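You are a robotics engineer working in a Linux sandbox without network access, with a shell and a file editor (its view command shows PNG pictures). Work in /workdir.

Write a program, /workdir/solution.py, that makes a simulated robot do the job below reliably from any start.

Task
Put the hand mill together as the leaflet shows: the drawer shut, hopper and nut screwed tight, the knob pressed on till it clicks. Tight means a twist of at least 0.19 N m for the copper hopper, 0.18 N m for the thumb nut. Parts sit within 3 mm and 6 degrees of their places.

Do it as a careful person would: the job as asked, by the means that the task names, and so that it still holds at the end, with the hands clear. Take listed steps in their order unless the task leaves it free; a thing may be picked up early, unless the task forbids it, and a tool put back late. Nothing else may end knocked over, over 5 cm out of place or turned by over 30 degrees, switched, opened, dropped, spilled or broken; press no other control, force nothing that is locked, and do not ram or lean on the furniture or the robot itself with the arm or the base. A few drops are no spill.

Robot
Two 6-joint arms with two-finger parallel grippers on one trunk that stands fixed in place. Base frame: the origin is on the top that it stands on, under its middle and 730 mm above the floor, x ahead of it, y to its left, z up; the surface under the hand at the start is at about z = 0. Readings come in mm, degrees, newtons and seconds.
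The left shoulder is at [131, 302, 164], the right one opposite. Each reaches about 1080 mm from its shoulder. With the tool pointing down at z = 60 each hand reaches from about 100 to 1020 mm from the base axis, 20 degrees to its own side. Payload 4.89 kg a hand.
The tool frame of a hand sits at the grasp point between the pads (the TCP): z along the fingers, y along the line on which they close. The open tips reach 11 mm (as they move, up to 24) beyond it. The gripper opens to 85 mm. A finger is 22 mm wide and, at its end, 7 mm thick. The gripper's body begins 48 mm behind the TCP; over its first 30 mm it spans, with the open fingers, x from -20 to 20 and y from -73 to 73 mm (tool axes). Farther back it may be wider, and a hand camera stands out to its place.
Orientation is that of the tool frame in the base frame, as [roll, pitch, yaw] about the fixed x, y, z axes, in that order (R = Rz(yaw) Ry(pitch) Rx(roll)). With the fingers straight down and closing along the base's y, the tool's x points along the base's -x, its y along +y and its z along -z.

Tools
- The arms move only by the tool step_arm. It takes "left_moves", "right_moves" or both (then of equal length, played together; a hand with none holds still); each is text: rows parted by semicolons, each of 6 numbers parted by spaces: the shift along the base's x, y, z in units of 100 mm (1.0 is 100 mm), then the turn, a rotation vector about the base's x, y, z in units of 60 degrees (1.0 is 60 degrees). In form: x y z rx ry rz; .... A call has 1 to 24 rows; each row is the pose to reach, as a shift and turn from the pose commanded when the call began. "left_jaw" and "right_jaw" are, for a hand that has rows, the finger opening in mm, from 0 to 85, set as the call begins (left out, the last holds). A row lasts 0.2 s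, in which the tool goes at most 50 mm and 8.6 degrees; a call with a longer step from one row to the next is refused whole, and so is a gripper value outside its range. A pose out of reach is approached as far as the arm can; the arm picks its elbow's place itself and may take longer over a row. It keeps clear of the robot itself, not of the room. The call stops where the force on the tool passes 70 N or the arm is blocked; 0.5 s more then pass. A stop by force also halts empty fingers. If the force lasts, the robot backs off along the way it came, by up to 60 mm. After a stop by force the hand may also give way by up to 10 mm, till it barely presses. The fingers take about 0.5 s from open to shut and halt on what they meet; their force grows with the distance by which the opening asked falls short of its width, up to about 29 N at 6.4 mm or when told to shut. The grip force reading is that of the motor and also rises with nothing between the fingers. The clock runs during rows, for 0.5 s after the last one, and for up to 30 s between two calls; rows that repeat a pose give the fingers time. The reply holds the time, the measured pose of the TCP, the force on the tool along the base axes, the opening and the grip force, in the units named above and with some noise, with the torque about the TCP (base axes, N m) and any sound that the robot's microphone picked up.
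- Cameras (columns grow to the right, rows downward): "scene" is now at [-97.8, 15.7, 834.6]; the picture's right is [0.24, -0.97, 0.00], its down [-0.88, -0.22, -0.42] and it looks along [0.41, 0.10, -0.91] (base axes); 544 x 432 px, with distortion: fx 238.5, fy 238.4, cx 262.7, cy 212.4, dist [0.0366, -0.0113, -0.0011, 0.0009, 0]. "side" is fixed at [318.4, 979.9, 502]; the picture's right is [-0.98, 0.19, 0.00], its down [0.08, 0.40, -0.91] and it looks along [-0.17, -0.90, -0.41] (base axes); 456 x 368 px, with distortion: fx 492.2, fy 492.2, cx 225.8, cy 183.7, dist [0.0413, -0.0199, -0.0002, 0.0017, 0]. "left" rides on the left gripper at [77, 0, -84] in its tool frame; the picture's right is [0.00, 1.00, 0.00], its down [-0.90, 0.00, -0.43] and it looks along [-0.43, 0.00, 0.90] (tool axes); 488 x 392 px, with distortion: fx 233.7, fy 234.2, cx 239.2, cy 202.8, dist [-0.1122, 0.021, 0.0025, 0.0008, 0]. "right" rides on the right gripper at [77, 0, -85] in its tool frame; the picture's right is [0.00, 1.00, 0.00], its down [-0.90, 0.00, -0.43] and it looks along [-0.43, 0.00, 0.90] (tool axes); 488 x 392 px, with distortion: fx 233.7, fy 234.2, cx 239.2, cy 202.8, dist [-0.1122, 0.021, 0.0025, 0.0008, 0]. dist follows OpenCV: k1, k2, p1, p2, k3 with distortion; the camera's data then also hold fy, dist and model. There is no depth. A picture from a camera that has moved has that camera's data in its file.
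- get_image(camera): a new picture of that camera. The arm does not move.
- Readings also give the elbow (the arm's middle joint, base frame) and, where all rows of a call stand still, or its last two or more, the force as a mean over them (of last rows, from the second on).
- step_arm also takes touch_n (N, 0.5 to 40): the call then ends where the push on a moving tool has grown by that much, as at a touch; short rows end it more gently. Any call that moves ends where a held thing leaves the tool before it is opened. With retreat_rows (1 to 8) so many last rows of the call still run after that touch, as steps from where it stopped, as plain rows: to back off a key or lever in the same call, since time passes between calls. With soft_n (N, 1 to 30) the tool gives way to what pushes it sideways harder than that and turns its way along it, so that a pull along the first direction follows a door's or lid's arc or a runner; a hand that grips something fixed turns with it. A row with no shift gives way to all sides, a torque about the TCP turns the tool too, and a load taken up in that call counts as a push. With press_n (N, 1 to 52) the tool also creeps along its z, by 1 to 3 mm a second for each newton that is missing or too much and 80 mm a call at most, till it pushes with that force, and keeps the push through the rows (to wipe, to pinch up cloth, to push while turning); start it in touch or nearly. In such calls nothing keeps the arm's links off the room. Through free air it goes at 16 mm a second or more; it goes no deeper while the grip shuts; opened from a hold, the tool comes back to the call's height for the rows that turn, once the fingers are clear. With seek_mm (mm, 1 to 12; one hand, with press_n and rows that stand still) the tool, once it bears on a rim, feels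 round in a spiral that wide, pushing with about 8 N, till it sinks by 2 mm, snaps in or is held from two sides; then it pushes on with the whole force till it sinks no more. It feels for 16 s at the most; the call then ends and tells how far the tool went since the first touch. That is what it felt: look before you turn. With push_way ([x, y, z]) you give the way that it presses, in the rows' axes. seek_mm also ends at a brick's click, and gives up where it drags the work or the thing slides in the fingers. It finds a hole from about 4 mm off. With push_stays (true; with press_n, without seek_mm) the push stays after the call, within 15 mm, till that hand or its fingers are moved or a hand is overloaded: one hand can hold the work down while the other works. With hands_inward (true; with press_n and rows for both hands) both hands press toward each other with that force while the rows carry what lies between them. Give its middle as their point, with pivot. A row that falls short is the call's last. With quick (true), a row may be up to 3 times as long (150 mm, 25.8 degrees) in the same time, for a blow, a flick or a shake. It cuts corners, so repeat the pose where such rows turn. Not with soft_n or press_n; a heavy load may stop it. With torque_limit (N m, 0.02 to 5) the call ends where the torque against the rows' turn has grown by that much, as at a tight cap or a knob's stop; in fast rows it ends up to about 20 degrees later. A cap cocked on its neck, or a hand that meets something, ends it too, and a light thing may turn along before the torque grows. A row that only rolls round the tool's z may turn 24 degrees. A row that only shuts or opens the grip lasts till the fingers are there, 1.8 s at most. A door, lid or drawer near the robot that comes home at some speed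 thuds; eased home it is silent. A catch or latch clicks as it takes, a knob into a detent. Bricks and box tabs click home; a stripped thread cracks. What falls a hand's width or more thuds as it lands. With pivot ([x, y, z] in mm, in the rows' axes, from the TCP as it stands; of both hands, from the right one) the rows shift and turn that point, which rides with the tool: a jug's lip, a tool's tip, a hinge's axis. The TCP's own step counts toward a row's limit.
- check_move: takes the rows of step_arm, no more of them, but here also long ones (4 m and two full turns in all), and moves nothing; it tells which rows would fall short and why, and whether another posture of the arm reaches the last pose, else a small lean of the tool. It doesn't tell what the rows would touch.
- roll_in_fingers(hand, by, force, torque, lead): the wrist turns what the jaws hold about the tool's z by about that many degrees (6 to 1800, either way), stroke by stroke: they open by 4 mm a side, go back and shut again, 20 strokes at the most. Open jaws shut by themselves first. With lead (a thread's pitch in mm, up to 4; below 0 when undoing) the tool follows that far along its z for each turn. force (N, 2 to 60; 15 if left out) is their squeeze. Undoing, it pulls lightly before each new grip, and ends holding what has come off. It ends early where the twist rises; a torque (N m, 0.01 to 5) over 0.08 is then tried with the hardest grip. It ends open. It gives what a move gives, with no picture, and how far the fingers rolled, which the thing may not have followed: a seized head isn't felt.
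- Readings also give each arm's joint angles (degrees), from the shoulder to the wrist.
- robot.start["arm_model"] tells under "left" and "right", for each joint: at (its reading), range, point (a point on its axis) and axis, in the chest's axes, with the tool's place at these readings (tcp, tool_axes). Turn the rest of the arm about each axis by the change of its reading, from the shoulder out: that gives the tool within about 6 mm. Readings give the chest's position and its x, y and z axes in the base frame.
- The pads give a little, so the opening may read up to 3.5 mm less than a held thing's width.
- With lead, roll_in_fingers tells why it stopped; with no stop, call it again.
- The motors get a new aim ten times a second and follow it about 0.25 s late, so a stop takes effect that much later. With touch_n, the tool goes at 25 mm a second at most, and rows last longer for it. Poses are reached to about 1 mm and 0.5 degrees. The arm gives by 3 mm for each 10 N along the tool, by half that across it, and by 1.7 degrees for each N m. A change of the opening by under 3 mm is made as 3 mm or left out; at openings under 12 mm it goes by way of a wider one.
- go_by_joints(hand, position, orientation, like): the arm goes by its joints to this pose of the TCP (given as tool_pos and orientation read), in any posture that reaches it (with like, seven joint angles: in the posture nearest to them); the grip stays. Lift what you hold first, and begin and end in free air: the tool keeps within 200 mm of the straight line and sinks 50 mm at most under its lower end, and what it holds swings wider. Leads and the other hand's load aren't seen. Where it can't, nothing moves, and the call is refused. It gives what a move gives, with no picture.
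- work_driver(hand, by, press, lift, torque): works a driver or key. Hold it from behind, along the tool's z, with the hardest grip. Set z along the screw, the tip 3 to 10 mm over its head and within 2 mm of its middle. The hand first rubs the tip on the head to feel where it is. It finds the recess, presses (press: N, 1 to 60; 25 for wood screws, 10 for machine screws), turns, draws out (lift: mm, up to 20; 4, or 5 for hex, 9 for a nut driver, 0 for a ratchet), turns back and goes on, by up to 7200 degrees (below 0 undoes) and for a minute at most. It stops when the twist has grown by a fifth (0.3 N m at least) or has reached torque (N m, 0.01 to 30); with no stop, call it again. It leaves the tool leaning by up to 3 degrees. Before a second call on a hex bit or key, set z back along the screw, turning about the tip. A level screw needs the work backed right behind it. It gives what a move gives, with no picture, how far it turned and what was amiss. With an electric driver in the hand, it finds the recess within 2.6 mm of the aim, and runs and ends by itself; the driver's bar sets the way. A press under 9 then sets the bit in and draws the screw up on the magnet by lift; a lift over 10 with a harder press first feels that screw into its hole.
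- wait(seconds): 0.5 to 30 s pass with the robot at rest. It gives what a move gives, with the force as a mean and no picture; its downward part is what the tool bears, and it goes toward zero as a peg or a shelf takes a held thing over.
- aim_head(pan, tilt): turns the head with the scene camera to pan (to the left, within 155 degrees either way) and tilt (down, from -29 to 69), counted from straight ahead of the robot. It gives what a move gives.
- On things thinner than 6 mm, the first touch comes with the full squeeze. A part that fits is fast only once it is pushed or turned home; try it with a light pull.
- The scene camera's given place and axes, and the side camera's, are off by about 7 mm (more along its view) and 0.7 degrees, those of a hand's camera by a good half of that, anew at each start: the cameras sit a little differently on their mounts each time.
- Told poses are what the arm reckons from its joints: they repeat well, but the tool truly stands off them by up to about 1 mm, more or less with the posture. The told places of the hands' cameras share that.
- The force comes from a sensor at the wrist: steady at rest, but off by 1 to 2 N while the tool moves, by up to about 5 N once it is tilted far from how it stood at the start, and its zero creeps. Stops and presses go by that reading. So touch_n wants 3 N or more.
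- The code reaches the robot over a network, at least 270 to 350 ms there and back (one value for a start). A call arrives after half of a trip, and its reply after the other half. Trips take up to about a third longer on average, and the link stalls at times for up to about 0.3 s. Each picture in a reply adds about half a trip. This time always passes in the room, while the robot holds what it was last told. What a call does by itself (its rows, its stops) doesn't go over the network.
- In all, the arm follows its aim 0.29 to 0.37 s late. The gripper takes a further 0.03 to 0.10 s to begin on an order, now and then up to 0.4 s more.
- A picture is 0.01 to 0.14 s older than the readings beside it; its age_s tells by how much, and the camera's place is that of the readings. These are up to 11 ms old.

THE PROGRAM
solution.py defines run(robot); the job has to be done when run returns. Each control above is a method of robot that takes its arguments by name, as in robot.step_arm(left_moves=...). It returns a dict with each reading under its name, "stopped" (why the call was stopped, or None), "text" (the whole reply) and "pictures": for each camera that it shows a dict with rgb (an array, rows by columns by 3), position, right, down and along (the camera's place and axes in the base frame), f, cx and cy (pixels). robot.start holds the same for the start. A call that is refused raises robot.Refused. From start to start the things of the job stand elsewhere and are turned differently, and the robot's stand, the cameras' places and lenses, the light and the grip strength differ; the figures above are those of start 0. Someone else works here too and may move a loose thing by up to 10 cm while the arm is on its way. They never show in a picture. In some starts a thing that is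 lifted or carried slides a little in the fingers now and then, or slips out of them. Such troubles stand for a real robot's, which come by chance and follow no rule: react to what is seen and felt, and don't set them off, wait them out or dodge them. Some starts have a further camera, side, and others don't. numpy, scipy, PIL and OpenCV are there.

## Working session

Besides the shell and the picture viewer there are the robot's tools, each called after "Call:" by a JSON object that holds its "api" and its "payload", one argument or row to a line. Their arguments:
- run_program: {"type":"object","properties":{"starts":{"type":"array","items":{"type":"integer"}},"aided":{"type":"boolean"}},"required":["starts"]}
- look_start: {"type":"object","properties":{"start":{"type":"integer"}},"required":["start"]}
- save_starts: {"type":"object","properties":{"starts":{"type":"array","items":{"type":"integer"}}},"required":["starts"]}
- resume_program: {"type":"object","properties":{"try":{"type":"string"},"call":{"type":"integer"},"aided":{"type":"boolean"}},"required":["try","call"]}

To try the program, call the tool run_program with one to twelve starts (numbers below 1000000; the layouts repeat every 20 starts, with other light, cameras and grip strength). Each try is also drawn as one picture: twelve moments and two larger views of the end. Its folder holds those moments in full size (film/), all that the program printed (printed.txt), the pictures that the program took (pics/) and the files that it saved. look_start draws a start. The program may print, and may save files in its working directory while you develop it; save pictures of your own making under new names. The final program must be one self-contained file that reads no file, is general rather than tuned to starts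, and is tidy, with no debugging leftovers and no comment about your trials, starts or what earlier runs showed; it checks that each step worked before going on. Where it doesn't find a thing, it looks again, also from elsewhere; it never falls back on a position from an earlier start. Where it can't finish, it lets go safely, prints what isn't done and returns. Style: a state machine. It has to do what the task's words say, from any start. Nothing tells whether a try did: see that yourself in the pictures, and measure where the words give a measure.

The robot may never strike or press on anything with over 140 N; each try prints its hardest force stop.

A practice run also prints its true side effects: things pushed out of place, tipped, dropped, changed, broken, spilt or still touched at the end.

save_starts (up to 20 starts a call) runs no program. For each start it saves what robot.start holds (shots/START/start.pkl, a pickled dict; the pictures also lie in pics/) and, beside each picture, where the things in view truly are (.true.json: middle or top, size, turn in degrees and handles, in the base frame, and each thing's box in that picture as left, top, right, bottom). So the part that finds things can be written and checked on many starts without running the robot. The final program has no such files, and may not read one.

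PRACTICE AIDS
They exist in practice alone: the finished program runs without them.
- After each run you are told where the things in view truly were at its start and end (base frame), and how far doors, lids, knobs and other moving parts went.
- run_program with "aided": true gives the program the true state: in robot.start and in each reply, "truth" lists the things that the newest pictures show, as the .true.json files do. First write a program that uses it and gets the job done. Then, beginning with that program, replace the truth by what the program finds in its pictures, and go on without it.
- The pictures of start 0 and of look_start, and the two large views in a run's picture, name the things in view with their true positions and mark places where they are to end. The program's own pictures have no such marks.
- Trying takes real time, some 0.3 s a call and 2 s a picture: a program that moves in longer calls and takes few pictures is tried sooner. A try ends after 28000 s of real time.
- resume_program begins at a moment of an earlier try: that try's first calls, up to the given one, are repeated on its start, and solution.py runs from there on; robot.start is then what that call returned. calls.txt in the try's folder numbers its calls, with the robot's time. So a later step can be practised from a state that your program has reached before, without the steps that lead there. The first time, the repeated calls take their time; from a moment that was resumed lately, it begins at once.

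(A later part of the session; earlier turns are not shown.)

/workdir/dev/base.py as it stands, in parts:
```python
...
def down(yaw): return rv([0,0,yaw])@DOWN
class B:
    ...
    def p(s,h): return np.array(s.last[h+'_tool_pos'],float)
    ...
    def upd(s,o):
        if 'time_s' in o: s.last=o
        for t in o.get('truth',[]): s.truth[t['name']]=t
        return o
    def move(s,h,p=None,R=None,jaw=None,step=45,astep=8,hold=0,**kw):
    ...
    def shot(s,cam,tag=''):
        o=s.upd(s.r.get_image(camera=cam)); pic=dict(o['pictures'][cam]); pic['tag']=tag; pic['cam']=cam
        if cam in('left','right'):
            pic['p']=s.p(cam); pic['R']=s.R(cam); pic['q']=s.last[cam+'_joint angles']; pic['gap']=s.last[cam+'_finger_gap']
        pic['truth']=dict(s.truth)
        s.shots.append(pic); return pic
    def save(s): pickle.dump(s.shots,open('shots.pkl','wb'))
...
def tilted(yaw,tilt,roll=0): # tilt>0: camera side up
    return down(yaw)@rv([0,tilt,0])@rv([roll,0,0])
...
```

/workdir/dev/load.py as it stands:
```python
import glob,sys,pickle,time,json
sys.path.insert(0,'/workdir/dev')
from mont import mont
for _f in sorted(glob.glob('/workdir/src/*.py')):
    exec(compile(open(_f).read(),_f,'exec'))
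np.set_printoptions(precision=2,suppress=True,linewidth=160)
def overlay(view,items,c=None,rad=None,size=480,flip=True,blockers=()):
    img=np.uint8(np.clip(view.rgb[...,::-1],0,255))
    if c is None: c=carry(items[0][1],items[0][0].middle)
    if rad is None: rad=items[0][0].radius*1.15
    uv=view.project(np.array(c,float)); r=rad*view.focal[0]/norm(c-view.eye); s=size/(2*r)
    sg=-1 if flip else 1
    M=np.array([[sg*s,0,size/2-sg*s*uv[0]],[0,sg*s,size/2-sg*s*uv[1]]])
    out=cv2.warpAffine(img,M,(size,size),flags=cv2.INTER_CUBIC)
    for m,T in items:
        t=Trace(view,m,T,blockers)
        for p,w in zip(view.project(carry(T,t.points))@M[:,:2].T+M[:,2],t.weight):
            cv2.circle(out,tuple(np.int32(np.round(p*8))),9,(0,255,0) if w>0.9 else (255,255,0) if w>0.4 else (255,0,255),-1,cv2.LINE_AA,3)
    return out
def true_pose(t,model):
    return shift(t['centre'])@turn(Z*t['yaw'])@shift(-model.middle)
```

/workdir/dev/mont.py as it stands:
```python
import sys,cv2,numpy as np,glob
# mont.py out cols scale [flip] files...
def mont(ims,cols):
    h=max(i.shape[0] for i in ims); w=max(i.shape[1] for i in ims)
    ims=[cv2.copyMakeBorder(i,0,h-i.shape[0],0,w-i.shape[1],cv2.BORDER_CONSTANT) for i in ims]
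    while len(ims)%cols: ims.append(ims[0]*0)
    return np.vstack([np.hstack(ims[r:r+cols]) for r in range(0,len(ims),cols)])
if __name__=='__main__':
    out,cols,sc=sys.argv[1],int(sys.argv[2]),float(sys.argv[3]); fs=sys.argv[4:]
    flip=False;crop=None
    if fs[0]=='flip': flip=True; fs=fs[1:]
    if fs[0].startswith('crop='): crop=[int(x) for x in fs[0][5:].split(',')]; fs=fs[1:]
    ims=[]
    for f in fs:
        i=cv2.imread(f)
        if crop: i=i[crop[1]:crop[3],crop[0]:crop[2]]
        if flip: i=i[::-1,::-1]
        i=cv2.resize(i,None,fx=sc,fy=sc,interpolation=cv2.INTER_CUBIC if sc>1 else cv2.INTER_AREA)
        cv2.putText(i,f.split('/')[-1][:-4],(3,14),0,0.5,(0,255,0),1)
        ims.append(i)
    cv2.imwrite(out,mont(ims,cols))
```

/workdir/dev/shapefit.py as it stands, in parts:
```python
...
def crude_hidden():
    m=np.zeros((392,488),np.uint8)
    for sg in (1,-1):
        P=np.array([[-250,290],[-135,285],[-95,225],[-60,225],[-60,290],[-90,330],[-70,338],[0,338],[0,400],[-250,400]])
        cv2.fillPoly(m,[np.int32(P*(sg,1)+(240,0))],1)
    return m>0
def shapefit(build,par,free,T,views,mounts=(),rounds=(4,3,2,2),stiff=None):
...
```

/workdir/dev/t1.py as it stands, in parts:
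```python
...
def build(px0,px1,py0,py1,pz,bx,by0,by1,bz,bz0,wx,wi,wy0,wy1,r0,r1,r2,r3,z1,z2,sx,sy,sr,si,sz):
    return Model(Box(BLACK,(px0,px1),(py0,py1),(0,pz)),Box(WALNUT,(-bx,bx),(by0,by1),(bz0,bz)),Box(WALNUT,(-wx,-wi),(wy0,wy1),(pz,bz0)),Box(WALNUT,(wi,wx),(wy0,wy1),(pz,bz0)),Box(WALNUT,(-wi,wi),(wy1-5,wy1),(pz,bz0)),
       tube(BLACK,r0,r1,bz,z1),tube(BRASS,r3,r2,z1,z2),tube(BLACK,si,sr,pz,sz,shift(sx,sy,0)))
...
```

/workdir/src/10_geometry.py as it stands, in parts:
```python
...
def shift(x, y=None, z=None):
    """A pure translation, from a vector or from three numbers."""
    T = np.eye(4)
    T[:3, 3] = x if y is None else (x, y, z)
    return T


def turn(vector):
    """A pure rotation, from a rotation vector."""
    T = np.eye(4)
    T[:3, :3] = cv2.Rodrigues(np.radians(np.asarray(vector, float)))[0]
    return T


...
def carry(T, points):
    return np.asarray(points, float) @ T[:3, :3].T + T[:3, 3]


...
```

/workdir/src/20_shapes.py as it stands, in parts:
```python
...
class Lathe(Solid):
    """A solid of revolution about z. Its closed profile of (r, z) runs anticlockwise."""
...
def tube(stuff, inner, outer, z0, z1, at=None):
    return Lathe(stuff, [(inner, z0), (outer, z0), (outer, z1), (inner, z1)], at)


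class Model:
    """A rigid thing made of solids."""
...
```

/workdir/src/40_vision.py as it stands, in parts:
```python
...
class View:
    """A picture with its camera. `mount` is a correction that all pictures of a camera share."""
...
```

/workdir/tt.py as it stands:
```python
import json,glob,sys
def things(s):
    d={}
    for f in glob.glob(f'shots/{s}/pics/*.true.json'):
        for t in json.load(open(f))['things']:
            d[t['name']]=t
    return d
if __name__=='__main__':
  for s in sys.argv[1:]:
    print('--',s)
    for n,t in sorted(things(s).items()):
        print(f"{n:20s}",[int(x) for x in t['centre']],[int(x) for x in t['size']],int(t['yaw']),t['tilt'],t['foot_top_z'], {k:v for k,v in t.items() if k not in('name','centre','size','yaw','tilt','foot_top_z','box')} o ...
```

```bash
cd /workdir/dev; cat > t3.py <<'E'
from shapefit import *
S3=pickle.load(open('/workdir/runs/003_start9/shots.pkl','rb'))
S4=pickle.load(open('/workdir/runs/004_start9/shots.pkl','rb'))
mounts,_,_=pickle.load(open('m9_1.pkl','rb'))
H=crude_hidden()
truth=S3[-1]['truth']
def lid(r,ri,h,z0,rb): return Model(Lathe(WALNUT,[(ri,0),(rb,0),(rb,z0),(r,z0),(r,h),(ri,h)]))
def collar(r,ri,h): return Model(tube(BRASS,ri,r,0,h))
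def nut(r,h,rt,H): return Model(Lathe(BRASS,[(0,0),(r,0),(r,h),(rt,H),(0,H)]))
def knob(r0,z0,r1,z1,r2,z2,r3,H): return Model(Lathe(BEECH,[(0,0),(r0,0),(r0,z0),(r1,z1),(r2,z2),(r3,H),(0,H)]))
def ring(r,ri,h): return Model(tube(CERAMIC,ri,r,0,h))
def hopper(r,ri,h): return Model(tube(COPPER,ri,r,0,h))
def brush(r,z0,z1,r1,r2,z2): return Model(rod(BEECH,r,0,z0),rod(STEEL,r+.2,z0,z1),Lathe(BRISTLE,[(0,z1),(r1,z1),(r2,z2),(0,z2)]))
def crank(a,s,h,w,x1,h2,xp,rp,zp): return Model(Box(RED,(-a,-s),(-a,a),(0,h)),Box(RED,(s,a),(-a,a),(0,h)),Box(RED,(-s,s),(-a,-s),(0,h)),Box(RED,(-s,s),(s,a),(0,h)),Box(RED,(a,x1),(-w,w),(0,h2)),rod(STEEL,rp,h2,zp,shift(xp,0,0)))
def drawer(w,t,y0,y1,h,fw,ft,fh,kr,k0,k1,kz,fl): 
    A=turn(90*X)
    return Model(Box(BEECH,(-w,-w+t),(y0,y1),(0,h)),Box(BEECH,(w-t,w),(y0,y1),(0,h)),Box(BEECH,(-w+t,w-t),(y1-t,y1),(0,h)),Box(BEECH,(-w+t,w-t),(y0,y1-t),(0,fl)),Box(BEECH,(-fw,fw),(y0-ft,y0),(0,fh)),rod(BRASS,kr,k0,k1,shift(0,y0-ft,kz)@A),rod(BRASS,4,0,k0,shift(0,y0-ft,kz)@A))
def spindle(r,z0,z1,rs,z2,s,z3,rt,z4): return Model(Lathe(STEEL,[(0,0),(r,0),(r,z0),(rs,z1),(rs,z2),(0,z2)]),Box(STEEL,(-s,s),(-s,s),(z2,z3)),rod(STEEL,rt,z3,z4))
J=[('hopper lid',lid,dict(r=29,ri=6.5,h=18,z0=6,rb=25)),('setting collar',collar,dict(r=16,ri=5,h=10)),('thumb nut',nut,dict(r=13,h=14,rt=8,H=17)),('crank knob',knob,dict(r0=10,z0=12,r1=13,z1=20,r2=14,z2=28,r3=8,H=32)),
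('grinding ring',ring,dict(r=22.5,ri=17,h=24)),('copper hopper',hopper,dict(r=29,ri=26.5,h=60)),('mill brush',brush,dict(r=7,z0=50,z1=58,r1=7,r2=9,z2=77)),
('mill crank',crank,dict(a=11,s=4,h=9,w=7,x1=87,h2=9,xp=80,rp=3,zp=21)),('spice drawer',drawer,dict(w=27,t=3,y0=-34,y1=58,h=31,fw=31,ft=5,fh=35,kr=8,k0=6,k1=19,kz=17,fl=3)),('cone spindle',spindle,dict(r=16,z0=4,z1=28,rs=6,z2=84,s=4,z3=100,rt=3,z4=110))]
ims=[]
for n,b,par in J[int(sys.argv[1]):int(sys.argv[2])]:
    V=[View(s,mounts[s['cam']],H) for s in S3 if s['tag']==n]
    m=b(**par); T=true_pose(truth[n],m); T[2,3]=12
    st=np.diag([1e-3,1e-3,1e5,1e5,1e5,1e-1])
    T=fit(m,T,V,(6,4),stiffness=st)
    print(n,truth[n]['centre'],end=' ')
    par,T,m=shapefit(b,par,list(par),T,V,rounds=(5,4,3,3,2,2),stiff=st); print('   mid',carry(T,m.middle),m.high-m.low)
    ims+=[overlay(v,[(m,T)],size=380) for v in (V[1],V[3])]
cv2.imwrite('/workdir/pics/%s.png'%sys.argv[3],mont(ims,4))
E
export OMP_NUM_THREADS=1 OPENBLAS_NUM_THREADS=1; python3 t3.py 0 6 a > o1 & python3 t3.py 6 10 b > o2; wait; cat o1 o2; python3 mont.py ../pics/m.png 1 1 ../pics/a.png ../pics/b.png
```

```text
hopper lid [359.0, -137.0, 21.0] {'r': 29.0, 'ri': 6.5, 'h': 18.0, 'z0': 6.0, 'rb': 25.0} score 0.53 [ 358.13 -135.45   12.  ] [ -0.     0.   -24.04]
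   mid [ 358.12 -135.44   21.  ] [57.96 57.98 18.  ]
setting collar [187.0, -239.0, 17.0] {'r': 15.93, 'ri': 5.06, 'h': 9.16} score 0.76 [ 186.13 -237.43   12.  ] [  0.  -0. -16.]
   mid [ 186.09 -237.42   16.58] [31.78 31.82  9.16]
thumb nut [272.0, -259.0, 21.0] {'r': 13.0, 'h': 14.0, 'rt': 8.0, 'H': 17.0} score 0.55 [ 271.21 -257.34   12.  ] [ -0.  -0. 142.]
   mid [ 271.24 -257.37   20.5 ] [25.91 25.96 17.  ]
crank knob [173.0, -61.0, 28.0] {'r0': 10.0, 'z0': 12.0, 'r1': 13.0, 'z1': 20.0, 'r2': 14.0, 'z2': 28.0, 'r3': 8.0, 'H': 32.0} score 0.37 [172.18 -59.61  12.  ] [-0.  0. -4.]
   mid [172.14 -59.61  28.  ] [27.92 27.96 32.  ]
grinding ring [385.0, 334.0, 24.0] {'r': 22.48, 'ri': 17.01, 'h': 23.44} score 0.64 [384.49 333.86  12.  ] [ -0.    -0.   122.99]
   mid [384.51 333.84  23.72] [44.9  44.93 23.44]
copper hopper [380.0, 200.0, 42.0] {'r': 28.88, 'ri': 26.43, 'h': 59.31} score 0.74 [379.5 199.9  12. ] [  0.    -0.   -90.04]
   mid [379.5  199.9   41.66] [57.67 57.67 59.31]
mill brush [240.0, -218.0, 51.0] {'r': 6.96, 'z0': 49.75, 'z1': 57.97, 'r1': 7.11, 'r2': 8.83, 'z2': 74.81} score 0.67 [ 239.26 -216.41   12.  ] [  0.  -0. -90.]
   mid [ 239.26 -216.41   49.41] [17.39 17.66 74.81]
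mill crank [295.0, -123.0, 23.0] {'a': 11.0, 's': 4.0, 'h': 9.0, 'w': 7.0, 'x1': 87.0, 'h2': 9.0, 'xp': 80.0, 'rp': 3.0, 'zp': 21.0} score 0.65 [294.27 -83.37  12.  ] [ -0.    -0.   -90.04]
   mid [ 294.24 -121.37   22.5 ] [98. 22. 21.]
spice drawer [252.0, 200.0, 30.0] {'w': 26.46, 't': 2.67, 'y0': -36.36, 'y1': 54.99, 'h': 31.66, 'fw': 30.11, 'ft': 5.5, 'fh': 34.24, 'kr': 8.13, 'k0': 3.65, 'k1': 20.08, 'kz': 19.25, 'fl': 3.0} score 0.53 [255.53 198.46  12.  ] [ -0.     0.   -90.04]
   mid [252.06 198.46  29.12] [ 60.21 116.93  34.24]
cone spindle [238.0, 336.0, 67.0] {'r': 15.93, 'z0': 2.43, 'z1': 26.72, 'rs': 6.11, 'z2': 79.78, 's': 3.56, 'z3': 95.86, 'rt': 2.74, 'z4': 108.29} score 0.55 [237.34 336.    12.  ] [  0.    -0.   -20.04]
   mid [237.31 336.01  66.15] [ 31.79  31.83 108.29]
```

View /workdir/pics/m.png

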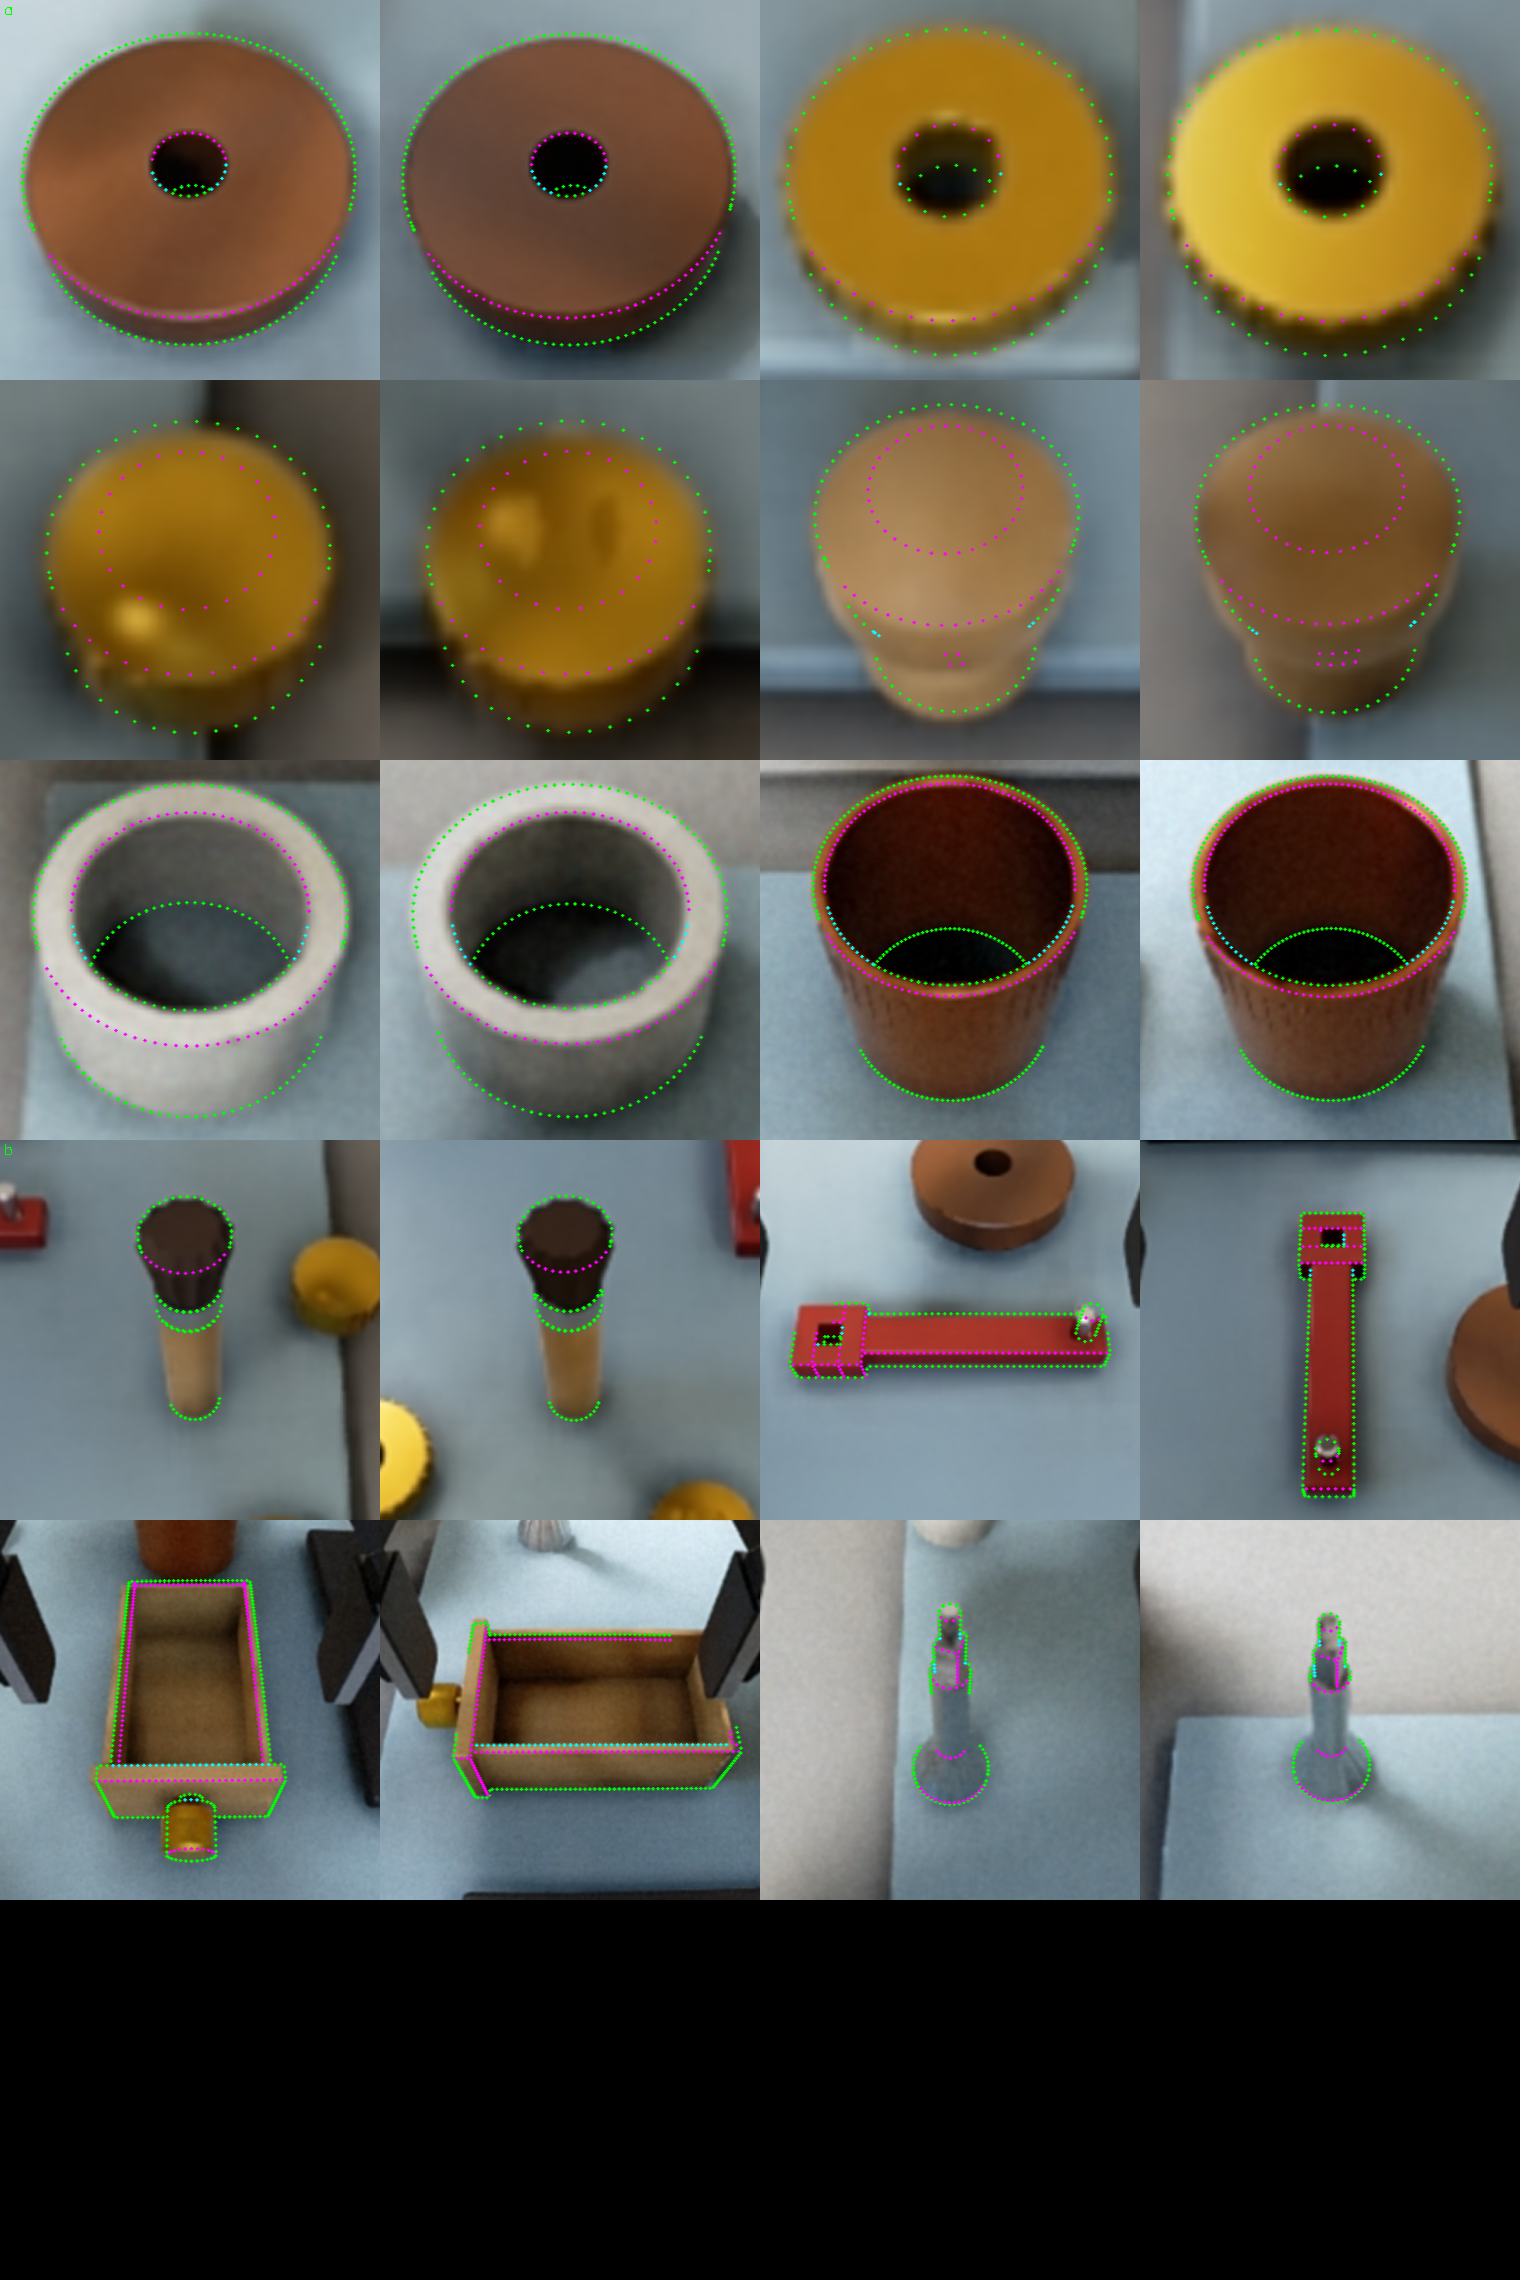

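```bash
cd /workdir; sed -i 's/seen = (own >= 0) \& (inner > distance - 3.5) \& (outer > distance - 1.5)/seen = (own >= 0) \& (inner > distance - np.where(outline, 15, 3.5)) \& (outer > distance - 1.5)/' src/20_shapes.py
cat >> dev/base.py <<'E'
def tip(g): return 11+np.sqrt(57.5**2-(g/2-5.5)**2)-44
def extra(o): return [l for l in o['text'].split('\n') if not l.startswith(('time_s','left_','right_','chest','head pan','left joints','right joints'))]
def tr(b,*ns):
    for n in ns: t=b.truth[n]; print('  TRUE',n,t['centre'],t['yaw'],t['tilt'],t['foot_top_z'],{k:v for k,v in t.items() if k not in('name','centre','size','yaw','tilt','foot_top_z','box')})
def still(b,h,n=3,**kw):
    if 'jaw' in kw: kw[h+'_jaw']=kw.pop('jaw')
    o=b.upd(b.r.step_arm(**{h+'_moves':';'.join(['0 0 0 0 0 0']*n)},**kw)); return o
def say(b,h,tag):
    o=b.last; print(tag,'t=%.0f'%o['time_s'],o[h+'_tool_pos'],o[h+'_orientation'],'F',o[h+'_force'],'T',o[h+'_wrist_torque'],'gap',o[h+'_finger_gap'],o[h+'_grip_force'],extra(o))
def goto(b,h,p,R,zs,jaw=None):
    b.move(h,[*b.p(h)[:2],zs]); b.move(h,[p[0],p[1],zs],R,jaw=jaw); b.move(h,p,R,step=25)
E
cat dev/base.py > solution.py; cat >> solution.py <<'E'
def run(robot):
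    b=B(robot); h='left'
    b.move('right',[330,-300,300])
    goto(b,h,[239.4,200,24+tip(54)],down(0),200,75); still(b,h,4,jaw=0); say(b,h,'grip')
    goto(b,h,[190.4,50,37+tip(54)],down(0),170); say(b,h,'pre'); b.shot(h,'drawer'); tr(b,'spice drawer')
    b.move(h,b.p(h)+[55,0,0],step=5,touch_n=8); say(b,h,'in'); b.shot(h,'drawer'); tr(b,'spice drawer','hand mill stand')
    still(b,h,3,jaw=70); b.move(h,b.p(h)+[0,0,70]); goto(b,h,[170,50,38+24],down(0),130,0)
    b.move(h,b.p(h)+[70,0,0],step=5,touch_n=10); say(b,h,'push'); b.shot(h,'drawer'); tr(b,'spice drawer','hand mill stand')
    b.move(h,b.p(h)+[10,0,0],step=2,touch_n=15); say(b,h,'push2'); b.shot(h,'drawer'); tr(b,'spice drawer','hand mill stand')
    b.move(h,b.p(h)+[-15,0,0])
    # spindle
    goto(b,h,[237.4,336,92+24-14],down(-23+90*0),220,30); b.shot(h,'sp'); still(b,h,4,jaw=0); say(b,h,'grip')
    goto(b,h,[314.4,50,102+62+10],down(0),230); say(b,h,'pre'); b.shot(h,'sp'); tr(b,'cone spindle')
    b.move(h,b.p(h)+[0,0,-14],step=1.5,touch_n=5); say(b,h,'touch')
    still(b,h,3,press_n=12,seek_mm=4); say(b,h,'seek'); b.shot(h,'sp'); tr(b,'cone spindle')
    still(b,h,3,jaw=30); b.move(h,b.p(h)+[0,0,50]); b.shot(h,'sp'); tr(b,'cone spindle')
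    b.save()
E
```

```text
(no output)
```

Call:
{"api": "run_program", "payload": {
  "starts": [9],
  "aided": true
}}

```text
start 9: the program ran to its end; ended at 76 s after 36 calls; force stops 0; side effects: none; picture: runs/005_start9/film.png
truly, at the start (base frame, mm): hand mill stand middle [300.0, 50.0, 50.0], turned -90.0 degrees; spice drawer middle [252.0, 200.0, 30.0], turned -90.0 degrees; cone spindle middle [238.0, 336.0, 67.0], turned -23.0 degrees; grinding ring middle [385.0, 334.0, 24.0], turned 123.0 degrees; hopper lid middle [359.0, -137.0, 21.0], turned -24.0 degrees; setting collar middle [187.0, -239.0, 17.0], turned -16.0 degrees; mill crank middle [295.0, -123.0, 23.0], turned -90.0 degrees; mill brush middle [240.0, -218.0, 51.0], turned -90.0 degrees; copper hopper middle [380.0, 200.0, 42.0], turned -90.0 degrees; thumb nut middle [272.0, -259.0, 21.0], turned 142.0 degrees; crank knob middle [173.0, -61.0, 28.0], turned -4.0 degrees; lunch jar leaflet middle [577.0, 270.0, 133.0], turned -90.0 degrees; hand mill leaflet middle [557.0, -235.0, 133.0], turned -92.0 degrees; blue board middle [300.0, 50.0, 6.0], turned -90.0 degrees
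truly, at the end (base frame, mm): hand mill stand middle [301.0, 50.0, 50.0], turned -90.0 degrees; spice drawer middle [298.0, 50.0, 42.0], turned -90.0 degrees; cone spindle middle [316.0, 51.0, 129.0], turned 16.0 degrees; grinding ring middle [385.0, 334.0, 24.0], turned 123.0 degrees; hopper lid middle [359.0, -137.0, 21.0], turned -24.0 degrees; setting collar middle [187.0, -239.0, 17.0], turned -16.0 degrees; mill crank middle [295.0, -123.0, 23.0], turned -90.0 degrees; mill brush middle [240.0, -218.0, 51.0], turned -90.0 degrees; copper hopper middle [380.0, 200.0, 42.0], turned -90.0 degrees; thumb nut middle [272.0, -259.0, 21.0], turned 142.0 degrees; crank knob middle [173.0, -61.0, 28.0], turned -4.0 degrees; blue board middle [300.0, 50.0, 6.0], turned -90.0 degrees; hand mill leaflet middle [557.0, -235.0, 133.0], turned -92.0 degrees; lunch jar leaflet middle [577.0, 270.0, 133.0], turned -90.0 degrees
 [0.09, -0.13, 0.03] gap 55.9 40.0 []
  TRUE spice drawer [205.0, 50.0, 42.0] -90.0 0 [24.0, 59.0] {}
in t=20 [245.6, 50.0, 59.5] [180.0, 0.0, 180.0] F [-1.8, 1.0, 7.8] T [-0.16, 0.23, -0.06] gap 55.9 40.1 []
  TRUE spice drawer [259.0, 50.0, 42.0] -90.0 0 [24.0, 59.0] {}
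  TRUE hand mill stand [300.0, 50.0, 50.0] -90.0 0 [12.0, 88.0] {}
STOP stopped in row 14 (left hand): the force on the tool changed by as much as was asked; the commanded pose now lies on the row's line, as far along as the tool got
push t=32 [228.7, 49.5, 61.3] [179.8, -0.5, 180.0] F [0.9, 0.6, 0.1] T [-0.1, 0.12, 0.01] gap 0.0 28.6 ["stopped in row 14 (left hand): the force on the tool changed by as much as was asked; the commanded pose now lies on the row's line, as far along as the tool got"]
  TRUE spice drawer [298.0, 50.0, 42.0] -90.0 0 [24.0, 59.0] {}
  TRUE hand mill stand [301.0, 50.0, 50.0] -90.0 0 [12.0, 88.0] {}
STOP stopped in row 5 (left hand): the force on the tool changed by as much as was asked; the commanded pose now lies on the row's line, as far along as the tool got
push2 t=35 [229.3, 49.4, 61.9] [179.6, -0.3, 179.8] F [0.1, 0.5, 0.1] T [-0.1, 0.13, 0.0] gap 0.0 29.7 ["stopped in row 5 (left hand): the force on the tool changed by as much as was asked; the commanded pose now lies on the row's line, as far along as the tool got"]
  TRUE spice drawer [298.0, 50.0, 42.0] -90.0 0 [24.0, 59.0] {}
  TRUE hand mill stand [301.0, 50.0, 50.0] -90.0 0 [12.0, 88.0] {}
grip t=45 [237.8, 336.5, 102.3] [179.9, -0.3, 157.2] F [-0.1, 1.0, 1.0] T [-0.12, -0.01, 0.01] gap 12.9 39.5 []
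pre t=50 [314.8, 50.6, 174.5] [-179.9, 0.5, -179.8] F [0.3, 0.7, -1.0] T [-0.09, 0.02, 0.02] gap 12.9 39.7 []
  TRUE cone spindle [316.0, 51.0, 139.0] 0.0 1 [84.0, 194.0] {}
STOP stopped in row 10 (left hand): the force on the tool changed by as much as was asked; the commanded pose now lies on the row's line, as far along as the tool got
touch t=53 [315.0, 50.7, 164.5] [-179.9, 0.5, -179.8] F [0.6, 0.5, 0.9] T [-0.03, 0.05, 0.01] gap 12.9 39.3 ["stopped in row 10 (left hand): the force on the tool changed by as much as was asked; the commanded pose now lies on the row's line, as far along as the tool got"]
seek t=71 [315.3, 51.4, 162.7] [-179.4, 0.5, -178.4] F [0.9, -1.9, 7.0] T [-0.11, 0.08, 0.02] gap 12.9 39.8 ['the left tool went since the first touch: [0.0, 0.8, -1.8]']
  TRUE cone spindle [316.0, 51.0, 129.0] 16.0 1 [74.0, 184.0] {}
  TRUE cone spindle [316.0, 51.0, 129.0] 16.0 0 [74.0, 184.0] {}
```

```bash
cd /workdir; cat dev/base.py > solution.py; cat >> solution.py <<'E'
def run(robot):
    b=B(robot); h='left'; ax=np.array([315.2,50.3,0])
    R=tilted(0,25); print(R@[77,0,-84])
    off=lambda R,g,d: -R[:,2]*(tip(g)-d)
    goto(b,h,np.array([384.4,334,12+19])+off(R,45,4),R,230,65); still(b,h,4,jaw=0); say(b,h,'grip')
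    p=ax+[0,0,80+19]+off(R,45,4)
    goto(b,h,p+[0,0,112],R,240); b.shot(h,'ring'); tr(b,'grinding ring')
    b.move(h,p+[0,0,12],step=5,touch_n=4); say(b,h,'pre'); b.shot(h,'ring'); tr(b,'grinding ring','cone spindle')
    b.move(h,p+[0,0,-3],step=1.5,touch_n=4); say(b,h,'touch'); tr(b,'grinding ring','cone spindle')
    if b.p(h)[2]>p[2]+3:
        still(b,h,3,press_n=10,seek_mm=3,push_way=[0,0,-1]); say(b,h,'seek'); tr(b,'grinding ring','cone spindle')
    still(b,h,3,jaw=62); b.move(h,b.p(h)-R[:,2]*80); b.shot(h,'ring'); tr(b,'grinding ring','cone spindle')
    # hopper
    R=down(0)
    goto(b,h,[379.4,200,72-16+tip(58)],R,230,80); still(b,h,4,jaw=0); say(b,h,'grip')
    p=ax+[0,0,80+44+tip(58)]
    goto(b,h,p+[0,0,112],R,260); b.shot(h,'hopper'); tr(b,'copper hopper')
    b.move(h,p+[0,0,28],step=5,touch_n=4); say(b,h,'pre');
    b.move(h,p+[0,0,-2],step=1.5,touch_n=4); say(b,h,'touch'); b.shot(h,'hopper'); tr(b,'copper hopper','cone spindle','grinding ring')
    b.save()
E
```

```text
(no output)
```

Call:
{"api": "resume_program", "payload": {
  "try": "runs/005_start9",
  "call": 36,
  "aided": true
}}

```text
start 9: the program ran to its end; ended at 123 s after 25 calls; force stops 0; side effects: mill hopper is still touched; picture: runs/006_start9/film.png
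truly, at the start (base frame, mm): hand mill stand middle [300.0, 50.0, 50.0], turned -90.0 degrees; spice drawer middle [252.0, 200.0, 30.0], turned -90.0 degrees; cone spindle middle [238.0, 336.0, 67.0], turned -23.0 degrees; grinding ring middle [385.0, 334.0, 24.0], turned 123.0 degrees; hopper lid middle [359.0, -137.0, 21.0], turned -24.0 degrees; setting collar middle [187.0, -239.0, 17.0], turned -16.0 degrees; mill crank middle [295.0, -123.0, 23.0], turned -90.0 degrees; mill brush middle [240.0, -218.0, 51.0], turned -90.0 degrees; copper hopper middle [380.0, 200.0, 42.0], turned -90.0 degrees; thumb nut middle [272.0, -259.0, 21.0], turned 142.0 degrees; crank knob middle [173.0, -61.0, 28.0], turned -4.0 degrees; lunch jar leaflet middle [577.0, 270.0, 133.0], turned -90.0 degrees; hand mill leaflet middle [557.0, -235.0, 133.0], turned -92.0 degrees; blue board middle [300.0, 50.0, 6.0], turned -90.0 degrees
truly, at the end (base frame, mm): hand mill stand middle [301.0, 50.0, 50.0], turned -90.0 degrees; spice drawer middle [298.0, 50.0, 42.0], turned -90.0 degrees; cone spindle middle [316.0, 51.0, 129.0], turned 16.0 degrees; grinding ring middle [316.0, 50.0, 92.0], turned 124.0 degrees; hopper lid middle [359.0, -137.0, 21.0], turned -24.0 degrees; setting collar middle [187.0, -239.0, 17.0], turned -16.0 degrees; mill crank middle [295.0, -123.0, 23.0], turned -90.0 degrees; mill brush middle [240.0, -218.0, 51.0], turned -90.0 degrees; copper hopper middle [316.0, 50.0, 116.0], turned -90.0 degrees; thumb nut middle [272.0, -259.0, 21.0], turned 142.0 degrees; crank knob middle [173.0, -61.0, 28.0], turned -4.0 degrees; blue board middle [300.0, 50.0, 6.0], turned -90.0 degrees; hand mill leaflet middle [557.0, -235.0, 133.0], turned -92.0 degrees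; lunch jar leaflet middle [577.0, 270.0, 133.0], turned -90.0 degrees
[-34.28576562   0.         108.67146027]
grip t=84 [392.1, 333.5, 47.0] [-180.0, -25.3, -179.8] F [-0.2, 0.1, 0.7] T [-0.02, -0.06, 0.02] gap 43.9 39.9 []
  TRUE grinding ring [317.0, 51.0, 205.0] 124.0 0 [192.0, 217.0] {}
pre t=95 [322.4, 50.4, 127.5] [-180.0, -25.0, -179.7] F [-0.4, 0.4, -0.5] T [-0.03, -0.06, 0.03] gap 43.9 40.0 []
  TRUE grinding ring [315.0, 50.0, 104.0] 124.0 0 [92.0, 117.0] {}
  TRUE cone spindle [316.0, 51.0, 129.0] 16.0 0 [74.0, 184.0] {}
STOP stopped in row 11 (left hand): the force on the tool changed by as much as was asked; the commanded pose now lies on the row's line, as far along as the tool got
touch t=98 [322.7, 50.2, 115.2] [-180.0, -25.0, -179.7] F [0.0, 0.4, 0.5] T [-0.03, 0.02, 0.04] gap 43.9 39.8 ["stopped in row 11 (left hand): the force on the tool changed by as much as was asked; the commanded pose now lies on the row's line, as far along as the tool got"]
  TRUE grinding ring [316.0, 50.0, 92.0] 124.0 0 [80.0, 104.0] {}
  TRUE cone spindle [316.0, 51.0, 129.0] 16.0 0 [74.0, 184.0] {}
  TRUE grinding ring [316.0, 50.0, 92.0] 124.0 0 [80.0, 104.0] {}
  TRUE cone spindle [316.0, 51.0, 129.0] 16.0 0 [74.0, 184.0] {}
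grip t=109 [378.4, 199.4, 75.7] [179.5, 0.2, -180.0] F [0.0, 0.5, 0.7] T [-0.06, -0.05, 0.01] gap 58.0 39.3 []
  TRUE copper hopper [317.0, 50.0, 221.0] -90.0 1 [191.0, 252.0] {}
pre t=119 [315.2, 50.4, 172.0] [-179.7, -0.1, 180.0] F [0.3, 0.4, -1.1] T [-0.05, 0.03, 0.03] gap 58.0 39.6 []
STOP stopped in row 17 (left hand): the force on the tool changed by as much as was asked; the commanded pose now lies on the row's line, as far along as the tool got
touch t=123 [315.1, 50.1, 150.3] [-179.7, -0.2, 180.0] F [0.6, 0.8, -2.5] T [-0.1, 0.07, 0.02] gap 58.0 39.3 ["stopped in row 17 (left hand): the force on the tool changed by as much as was asked; the commanded pose now lies on the row's line, as far along as the tool got"]
  TRUE copper hopper [316.0, 50.0, 116.0] -90.0 0 [86.0, 146.0] {}
  TRUE cone spindle [316.0, 51.0, 129.0] 16.0 0 [74.0, 184.0] {}
  TRUE grinding ring [316.0, 50.0, 92.0] 124.0 0 [80.0, 104.0] {}
```

```bash
cd /workdir; cat dev/base.py > solution.py; cat >> solution.py <<'E'
def run(robot):
    b=B(robot); h='left'
    for k in range(5):
        o=b.upd(robot.roll_in_fingers(hand=h,by=180,lead=3,torque=0.26)); say(b,h,'roll'); print(set(o)-set(robot.start))
        b.shot(h,'hopper'); tr(b,'copper hopper','hand mill stand')
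    b.save()
E
```

```text
(no output)
```

Call:
{"api": "resume_program", "payload": {
  "try": "runs/006_start9",
  "call": 61,
  "aided": true
}}

```text
start 9: the program ran to its end; ended at 221 s after 10 calls; force stops 0; side effects: none; picture: runs/007_start9/film.png
truly, at the start (base frame, mm): hand mill stand middle [300.0, 50.0, 50.0], turned -90.0 degrees; spice drawer middle [252.0, 200.0, 30.0], turned -90.0 degrees; cone spindle middle [238.0, 336.0, 67.0], turned -23.0 degrees; grinding ring middle [385.0, 334.0, 24.0], turned 123.0 degrees; hopper lid middle [359.0, -137.0, 21.0], turned -24.0 degrees; setting collar middle [187.0, -239.0, 17.0], turned -16.0 degrees; mill crank middle [295.0, -123.0, 23.0], turned -90.0 degrees; mill brush middle [240.0, -218.0, 51.0], turned -90.0 degrees; copper hopper middle [380.0, 200.0, 42.0], turned -90.0 degrees; thumb nut middle [272.0, -259.0, 21.0], turned 142.0 degrees; crank knob middle [173.0, -61.0, 28.0], turned -4.0 degrees; lunch jar leaflet middle [577.0, 270.0, 133.0], turned -90.0 degrees; hand mill leaflet middle [557.0, -235.0, 133.0], turned -92.0 degrees; blue board middle [300.0, 50.0, 6.0], turned -90.0 degrees
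truly, at the end (base frame, mm): hand mill stand middle [301.0, 50.0, 50.0], turned -90.0 degrees; spice drawer middle [298.0, 50.0, 42.0], turned -90.0 degrees; cone spindle middle [316.0, 50.0, 129.0], turned 19.0 degrees; grinding ring middle [316.0, 50.0, 92.0], turned 122.0 degrees; hopper lid middle [359.0, -137.0, 21.0], turned -24.0 degrees; setting collar middle [187.0, -239.0, 17.0], turned -16.0 degrees; mill crank middle [295.0, -123.0, 23.0], turned -90.0 degrees; mill brush middle [240.0, -218.0, 51.0], turned -90.0 degrees; copper hopper middle [316.0, 50.0, 115.0], turned 88.0 degrees; thumb nut middle [272.0, -259.0, 21.0], turned 142.0 degrees; crank knob middle [173.0, -61.0, 28.0], turned -4.0 degrees; blue board middle [300.0, 50.0, 6.0], turned -90.0 degrees; hand mill leaflet middle [557.0, -235.0, 133.0], turned -92.0 degrees; lunch jar leaflet middle [577.0, 270.0, 133.0], turned -90.0 degrees
roll t=131 [316.9, 50.3, 161.9] [179.6, 0.0, -0.2] F [0.3, 0.6, -0.1] T [-0.09, 0.02, 0.01] gap 72.0 0.0 ['fingers rolled: 180.0', 'strokes: 2']
{'fingers rolled', 'strokes', 'right_mean force', 'left_mean force'}
  TRUE copper hopper [316.0, 50.0, 115.0] 90.0 0 [85.0, 145.0] {}
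  TRUE hand mill stand [301.0, 50.0, 50.0] -90.0 0 [12.0, 88.0] {}
roll t=154 [316.7, 51.1, 164.4] [179.5, 0.0, -0.2] F [-0.9, 1.0, 0.4] T [-0.14, -0.14, 0.01] gap 20.7 0.0 ['fingers rolled: 180.0', 'strokes: 3']
{'fingers rolled', 'strokes', 'right_mean force', 'left_mean force'}
  TRUE copper hopper [316.0, 50.0, 115.0] 88.0 0 [85.0, 145.0] {}
  TRUE hand mill stand [301.0, 50.0, 50.0] -90.0 0 [12.0, 88.0] {}
roll t=176 [315.9, 51.5, 164.0] [179.2, 0.1, -0.2] F [0.2, 0.2, 0.0] T [-0.02, 0.0, 0.0] gap 20.0 0.1 ['fingers rolled: 180.0', 'strokes: 3']
{'fingers rolled', 'strokes', 'right_mean force', 'left_mean force'}
  TRUE copper hopper [316.0, 50.0, 115.0] 88.0 0 [85.0, 145.0] {}
  TRUE hand mill stand [301.0, 50.0, 50.0] -90.0 0 [12.0, 88.0] {}
roll t=198 [315.7, 50.6, 162.8] [179.3, 0.1, -0.4] F [-0.3, 0.7, -0.3] T [-0.08, -0.08, 0.0] gap 20.0 0.1 ['fingers rolled: 180.0', 'strokes: 3']
{'fingers rolled', 'strokes', 'right_mean force', 'left_mean force'}
  TRUE copper hopper [316.0, 50.0, 115.0] 88.0 0 [85.0, 145.0] {}
  TRUE hand mill stand [301.0, 50.0, 50.0] -90.0 0 [12.0, 88.0] {}
roll t=220 [316.3, 50.2, 163.5] [179.5, 0.2, -0.8] F [0.1, 0.9, 0.2] T [-0.12, -0.01, 0.0] gap 20.0 0.1 ['fingers rolled: 180.0', 'strokes: 3']
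{'fingers rolled', 'strokes', 'right_mean force', 'left_mean force'}
  TRUE copper hopper [316.0, 50.0, 115.0] 88.0 0 [85.0, 145.0] {}
  TRUE hand mill stand [301.0, 50.0, 50.0] -90.0 0 [12.0, 88.0] {}
```

```bash
cd /workdir; cat dev/base.py > solution.py; cat >> solution.py <<'E'
def run(robot):
    b=B(robot); h='left'; p=b.p(h)
    for k in range(3):
        o=b.upd(robot.roll_in_fingers(hand=h,by=1080,lead=2,torque=0.26)); say(b,h,'roll')
        b.shot(h,'hopper'); tr(b,'copper hopper','hand mill stand','cone spindle')
        b.move(h,[p[0],p[1],b.truth['copper hopper']['foot_top_z'][1]+4],step=10)
    b.save()
E
```

```text
(no output)
```

Call:
{"api": "resume_program", "payload": {
  "try": "runs/006_start9",
  "call": 61,
  "aided": true
}}

```text
start 9: the program ran to its end; ended at 278 s after 9 calls; force stops 0; side effects: none; picture: runs/008_start9/film.png
truly, at the start (base frame, mm): hand mill stand middle [300.0, 50.0, 50.0], turned -90.0 degrees; spice drawer middle [252.0, 200.0, 30.0], turned -90.0 degrees; cone spindle middle [238.0, 336.0, 67.0], turned -23.0 degrees; grinding ring middle [385.0, 334.0, 24.0], turned 123.0 degrees; hopper lid middle [359.0, -137.0, 21.0], turned -24.0 degrees; setting collar middle [187.0, -239.0, 17.0], turned -16.0 degrees; mill crank middle [295.0, -123.0, 23.0], turned -90.0 degrees; mill brush middle [240.0, -218.0, 51.0], turned -90.0 degrees; copper hopper middle [380.0, 200.0, 42.0], turned -90.0 degrees; thumb nut middle [272.0, -259.0, 21.0], turned 142.0 degrees; crank knob middle [173.0, -61.0, 28.0], turned -4.0 degrees; lunch jar leaflet middle [577.0, 270.0, 133.0], turned -90.0 degrees; hand mill leaflet middle [557.0, -235.0, 133.0], turned -92.0 degrees; blue board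 middle [300.0, 50.0, 6.0], turned -90.0 degrees
truly, at the end (base frame, mm): hand mill stand middle [301.0, 50.0, 50.0], turned -90.0 degrees; spice drawer middle [298.0, 50.0, 42.0], turned -90.0 degrees; cone spindle middle [316.0, 49.0, 129.0], turned 23.0 degrees; grinding ring middle [316.0, 50.0, 92.0], turned 122.0 degrees; hopper lid middle [359.0, -137.0, 21.0], turned -24.0 degrees; setting collar middle [187.0, -239.0, 17.0], turned -16.0 degrees; mill crank middle [295.0, -123.0, 23.0], turned -90.0 degrees; mill brush middle [240.0, -218.0, 51.0], turned -90.0 degrees; copper hopper middle [316.0, 50.0, 115.0], turned 82.0 degrees; thumb nut middle [272.0, -259.0, 21.0], turned 142.0 degrees; crank knob middle [173.0, -61.0, 28.0], turned -4.0 degrees; blue board middle [300.0, 50.0, 6.0], turned -90.0 degrees; hand mill leaflet middle [557.0, -235.0, 133.0], turned -92.0 degrees; lunch jar leaflet middle [577.0, 270.0, 133.0], turned -90.0 degrees
roll t=144 [316.1, 52.2, 164.5] [-179.3, 0.3, 169.4] F [0.1, -0.1, -0.1] T [-0.28, -0.07, 0.0] gap 12.9 40.2 ['fingers rolled: 190.0', 'strokes: 2', 'stopped: the grip shut on nothing']
  TRUE copper hopper [316.0, 50.0, 115.0] 81.0 0 [85.0, 145.0] {}
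  TRUE hand mill stand [301.0, 50.0, 50.0] -90.0 0 [12.0, 88.0] {}
  TRUE cone spindle [316.0, 52.0, 129.0] 17.0 1 [74.0, 184.0] {}
roll t=205 [316.5, 51.0, 157.9] [179.3, -0.3, -11.4] F [0.2, 1.1, 0.4] T [-0.15, 0.0, -0.01] gap 20.0 0.0 ['fingers rolled: 1080.0', 'strokes: 7']
  TRUE copper hopper [316.0, 50.0, 115.0] 82.0 0 [85.0, 145.0] {}
  TRUE hand mill stand [301.0, 50.0, 50.0] -90.0 0 [12.0, 88.0] {}
  TRUE cone spindle [315.0, 50.0, 129.0] 24.0 0 [74.0, 184.0] {}
roll t=276 [315.9, 50.0, 148.9] [179.5, 0.5, -11.8] F [0.1, 0.4, 0.2] T [-0.05, 0.0, 0.0] gap 20.0 0.0 ['fingers rolled: 1080.0', 'strokes: 7']
  TRUE copper hopper [316.0, 50.0, 115.0] 82.0 0 [85.0, 145.0] {}
  TRUE hand mill stand [301.0, 50.0, 50.0] -90.0 0 [12.0, 88.0] {}
  TRUE cone spindle [316.0, 49.0, 129.0] 23.0 0 [74.0, 184.0] {}
```

```bash
cd /workdir; cat >> dev/base.py <<'E'
def roll(b,h,ang,dz=0,per=20,**kw):
    n=int(np.ceil(abs(ang)/per)); z=b.R(h)[:,2]
    rows=';'.join(' '.join('%.5f'%x for x in list(z*dz*(i+1)/n/100)+list(z*ang*(i+1)/n/60)) for i in range(n))
    if 'jaw' in kw: kw[h+'_jaw']=kw.pop('jaw')
    return b.upd(b.r.step_arm(**{h+'_moves':rows},**kw))
E
cat dev/base.py > solution.py; cat >> solution.py <<'E'
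def run(robot):
    b=B(robot); h='left'; p=b.p(h)
    print(b.last['left_joint angles'])
    for k in range(6):
        still(b,h,3,jaw=70); say(b,h,'open'); q=b.last['left_joint angles'][6]
        roll(b,h,-(165+q) if k else -100,0); print(b.last['left_joint angles'])
        b.move(h,[p[0],p[1],b.p(h)[2]],down(np.degrees(np.arctan2(-b.R(h)[1,0],-b.R(h)[0,0]))))
        still(b,h,4,jaw=0); say(b,h,'shut')
        o=roll(b,h,200,200/360*2,per=12,torque_limit=0.25); say(b,h,'roll'); print(b.last['left_joint angles'])
        b.shot(h,'hopper'); tr(b,'copper hopper','hand mill stand')
        if o['stopped']: break
    b.save()
E
```

```text
(no output)
```

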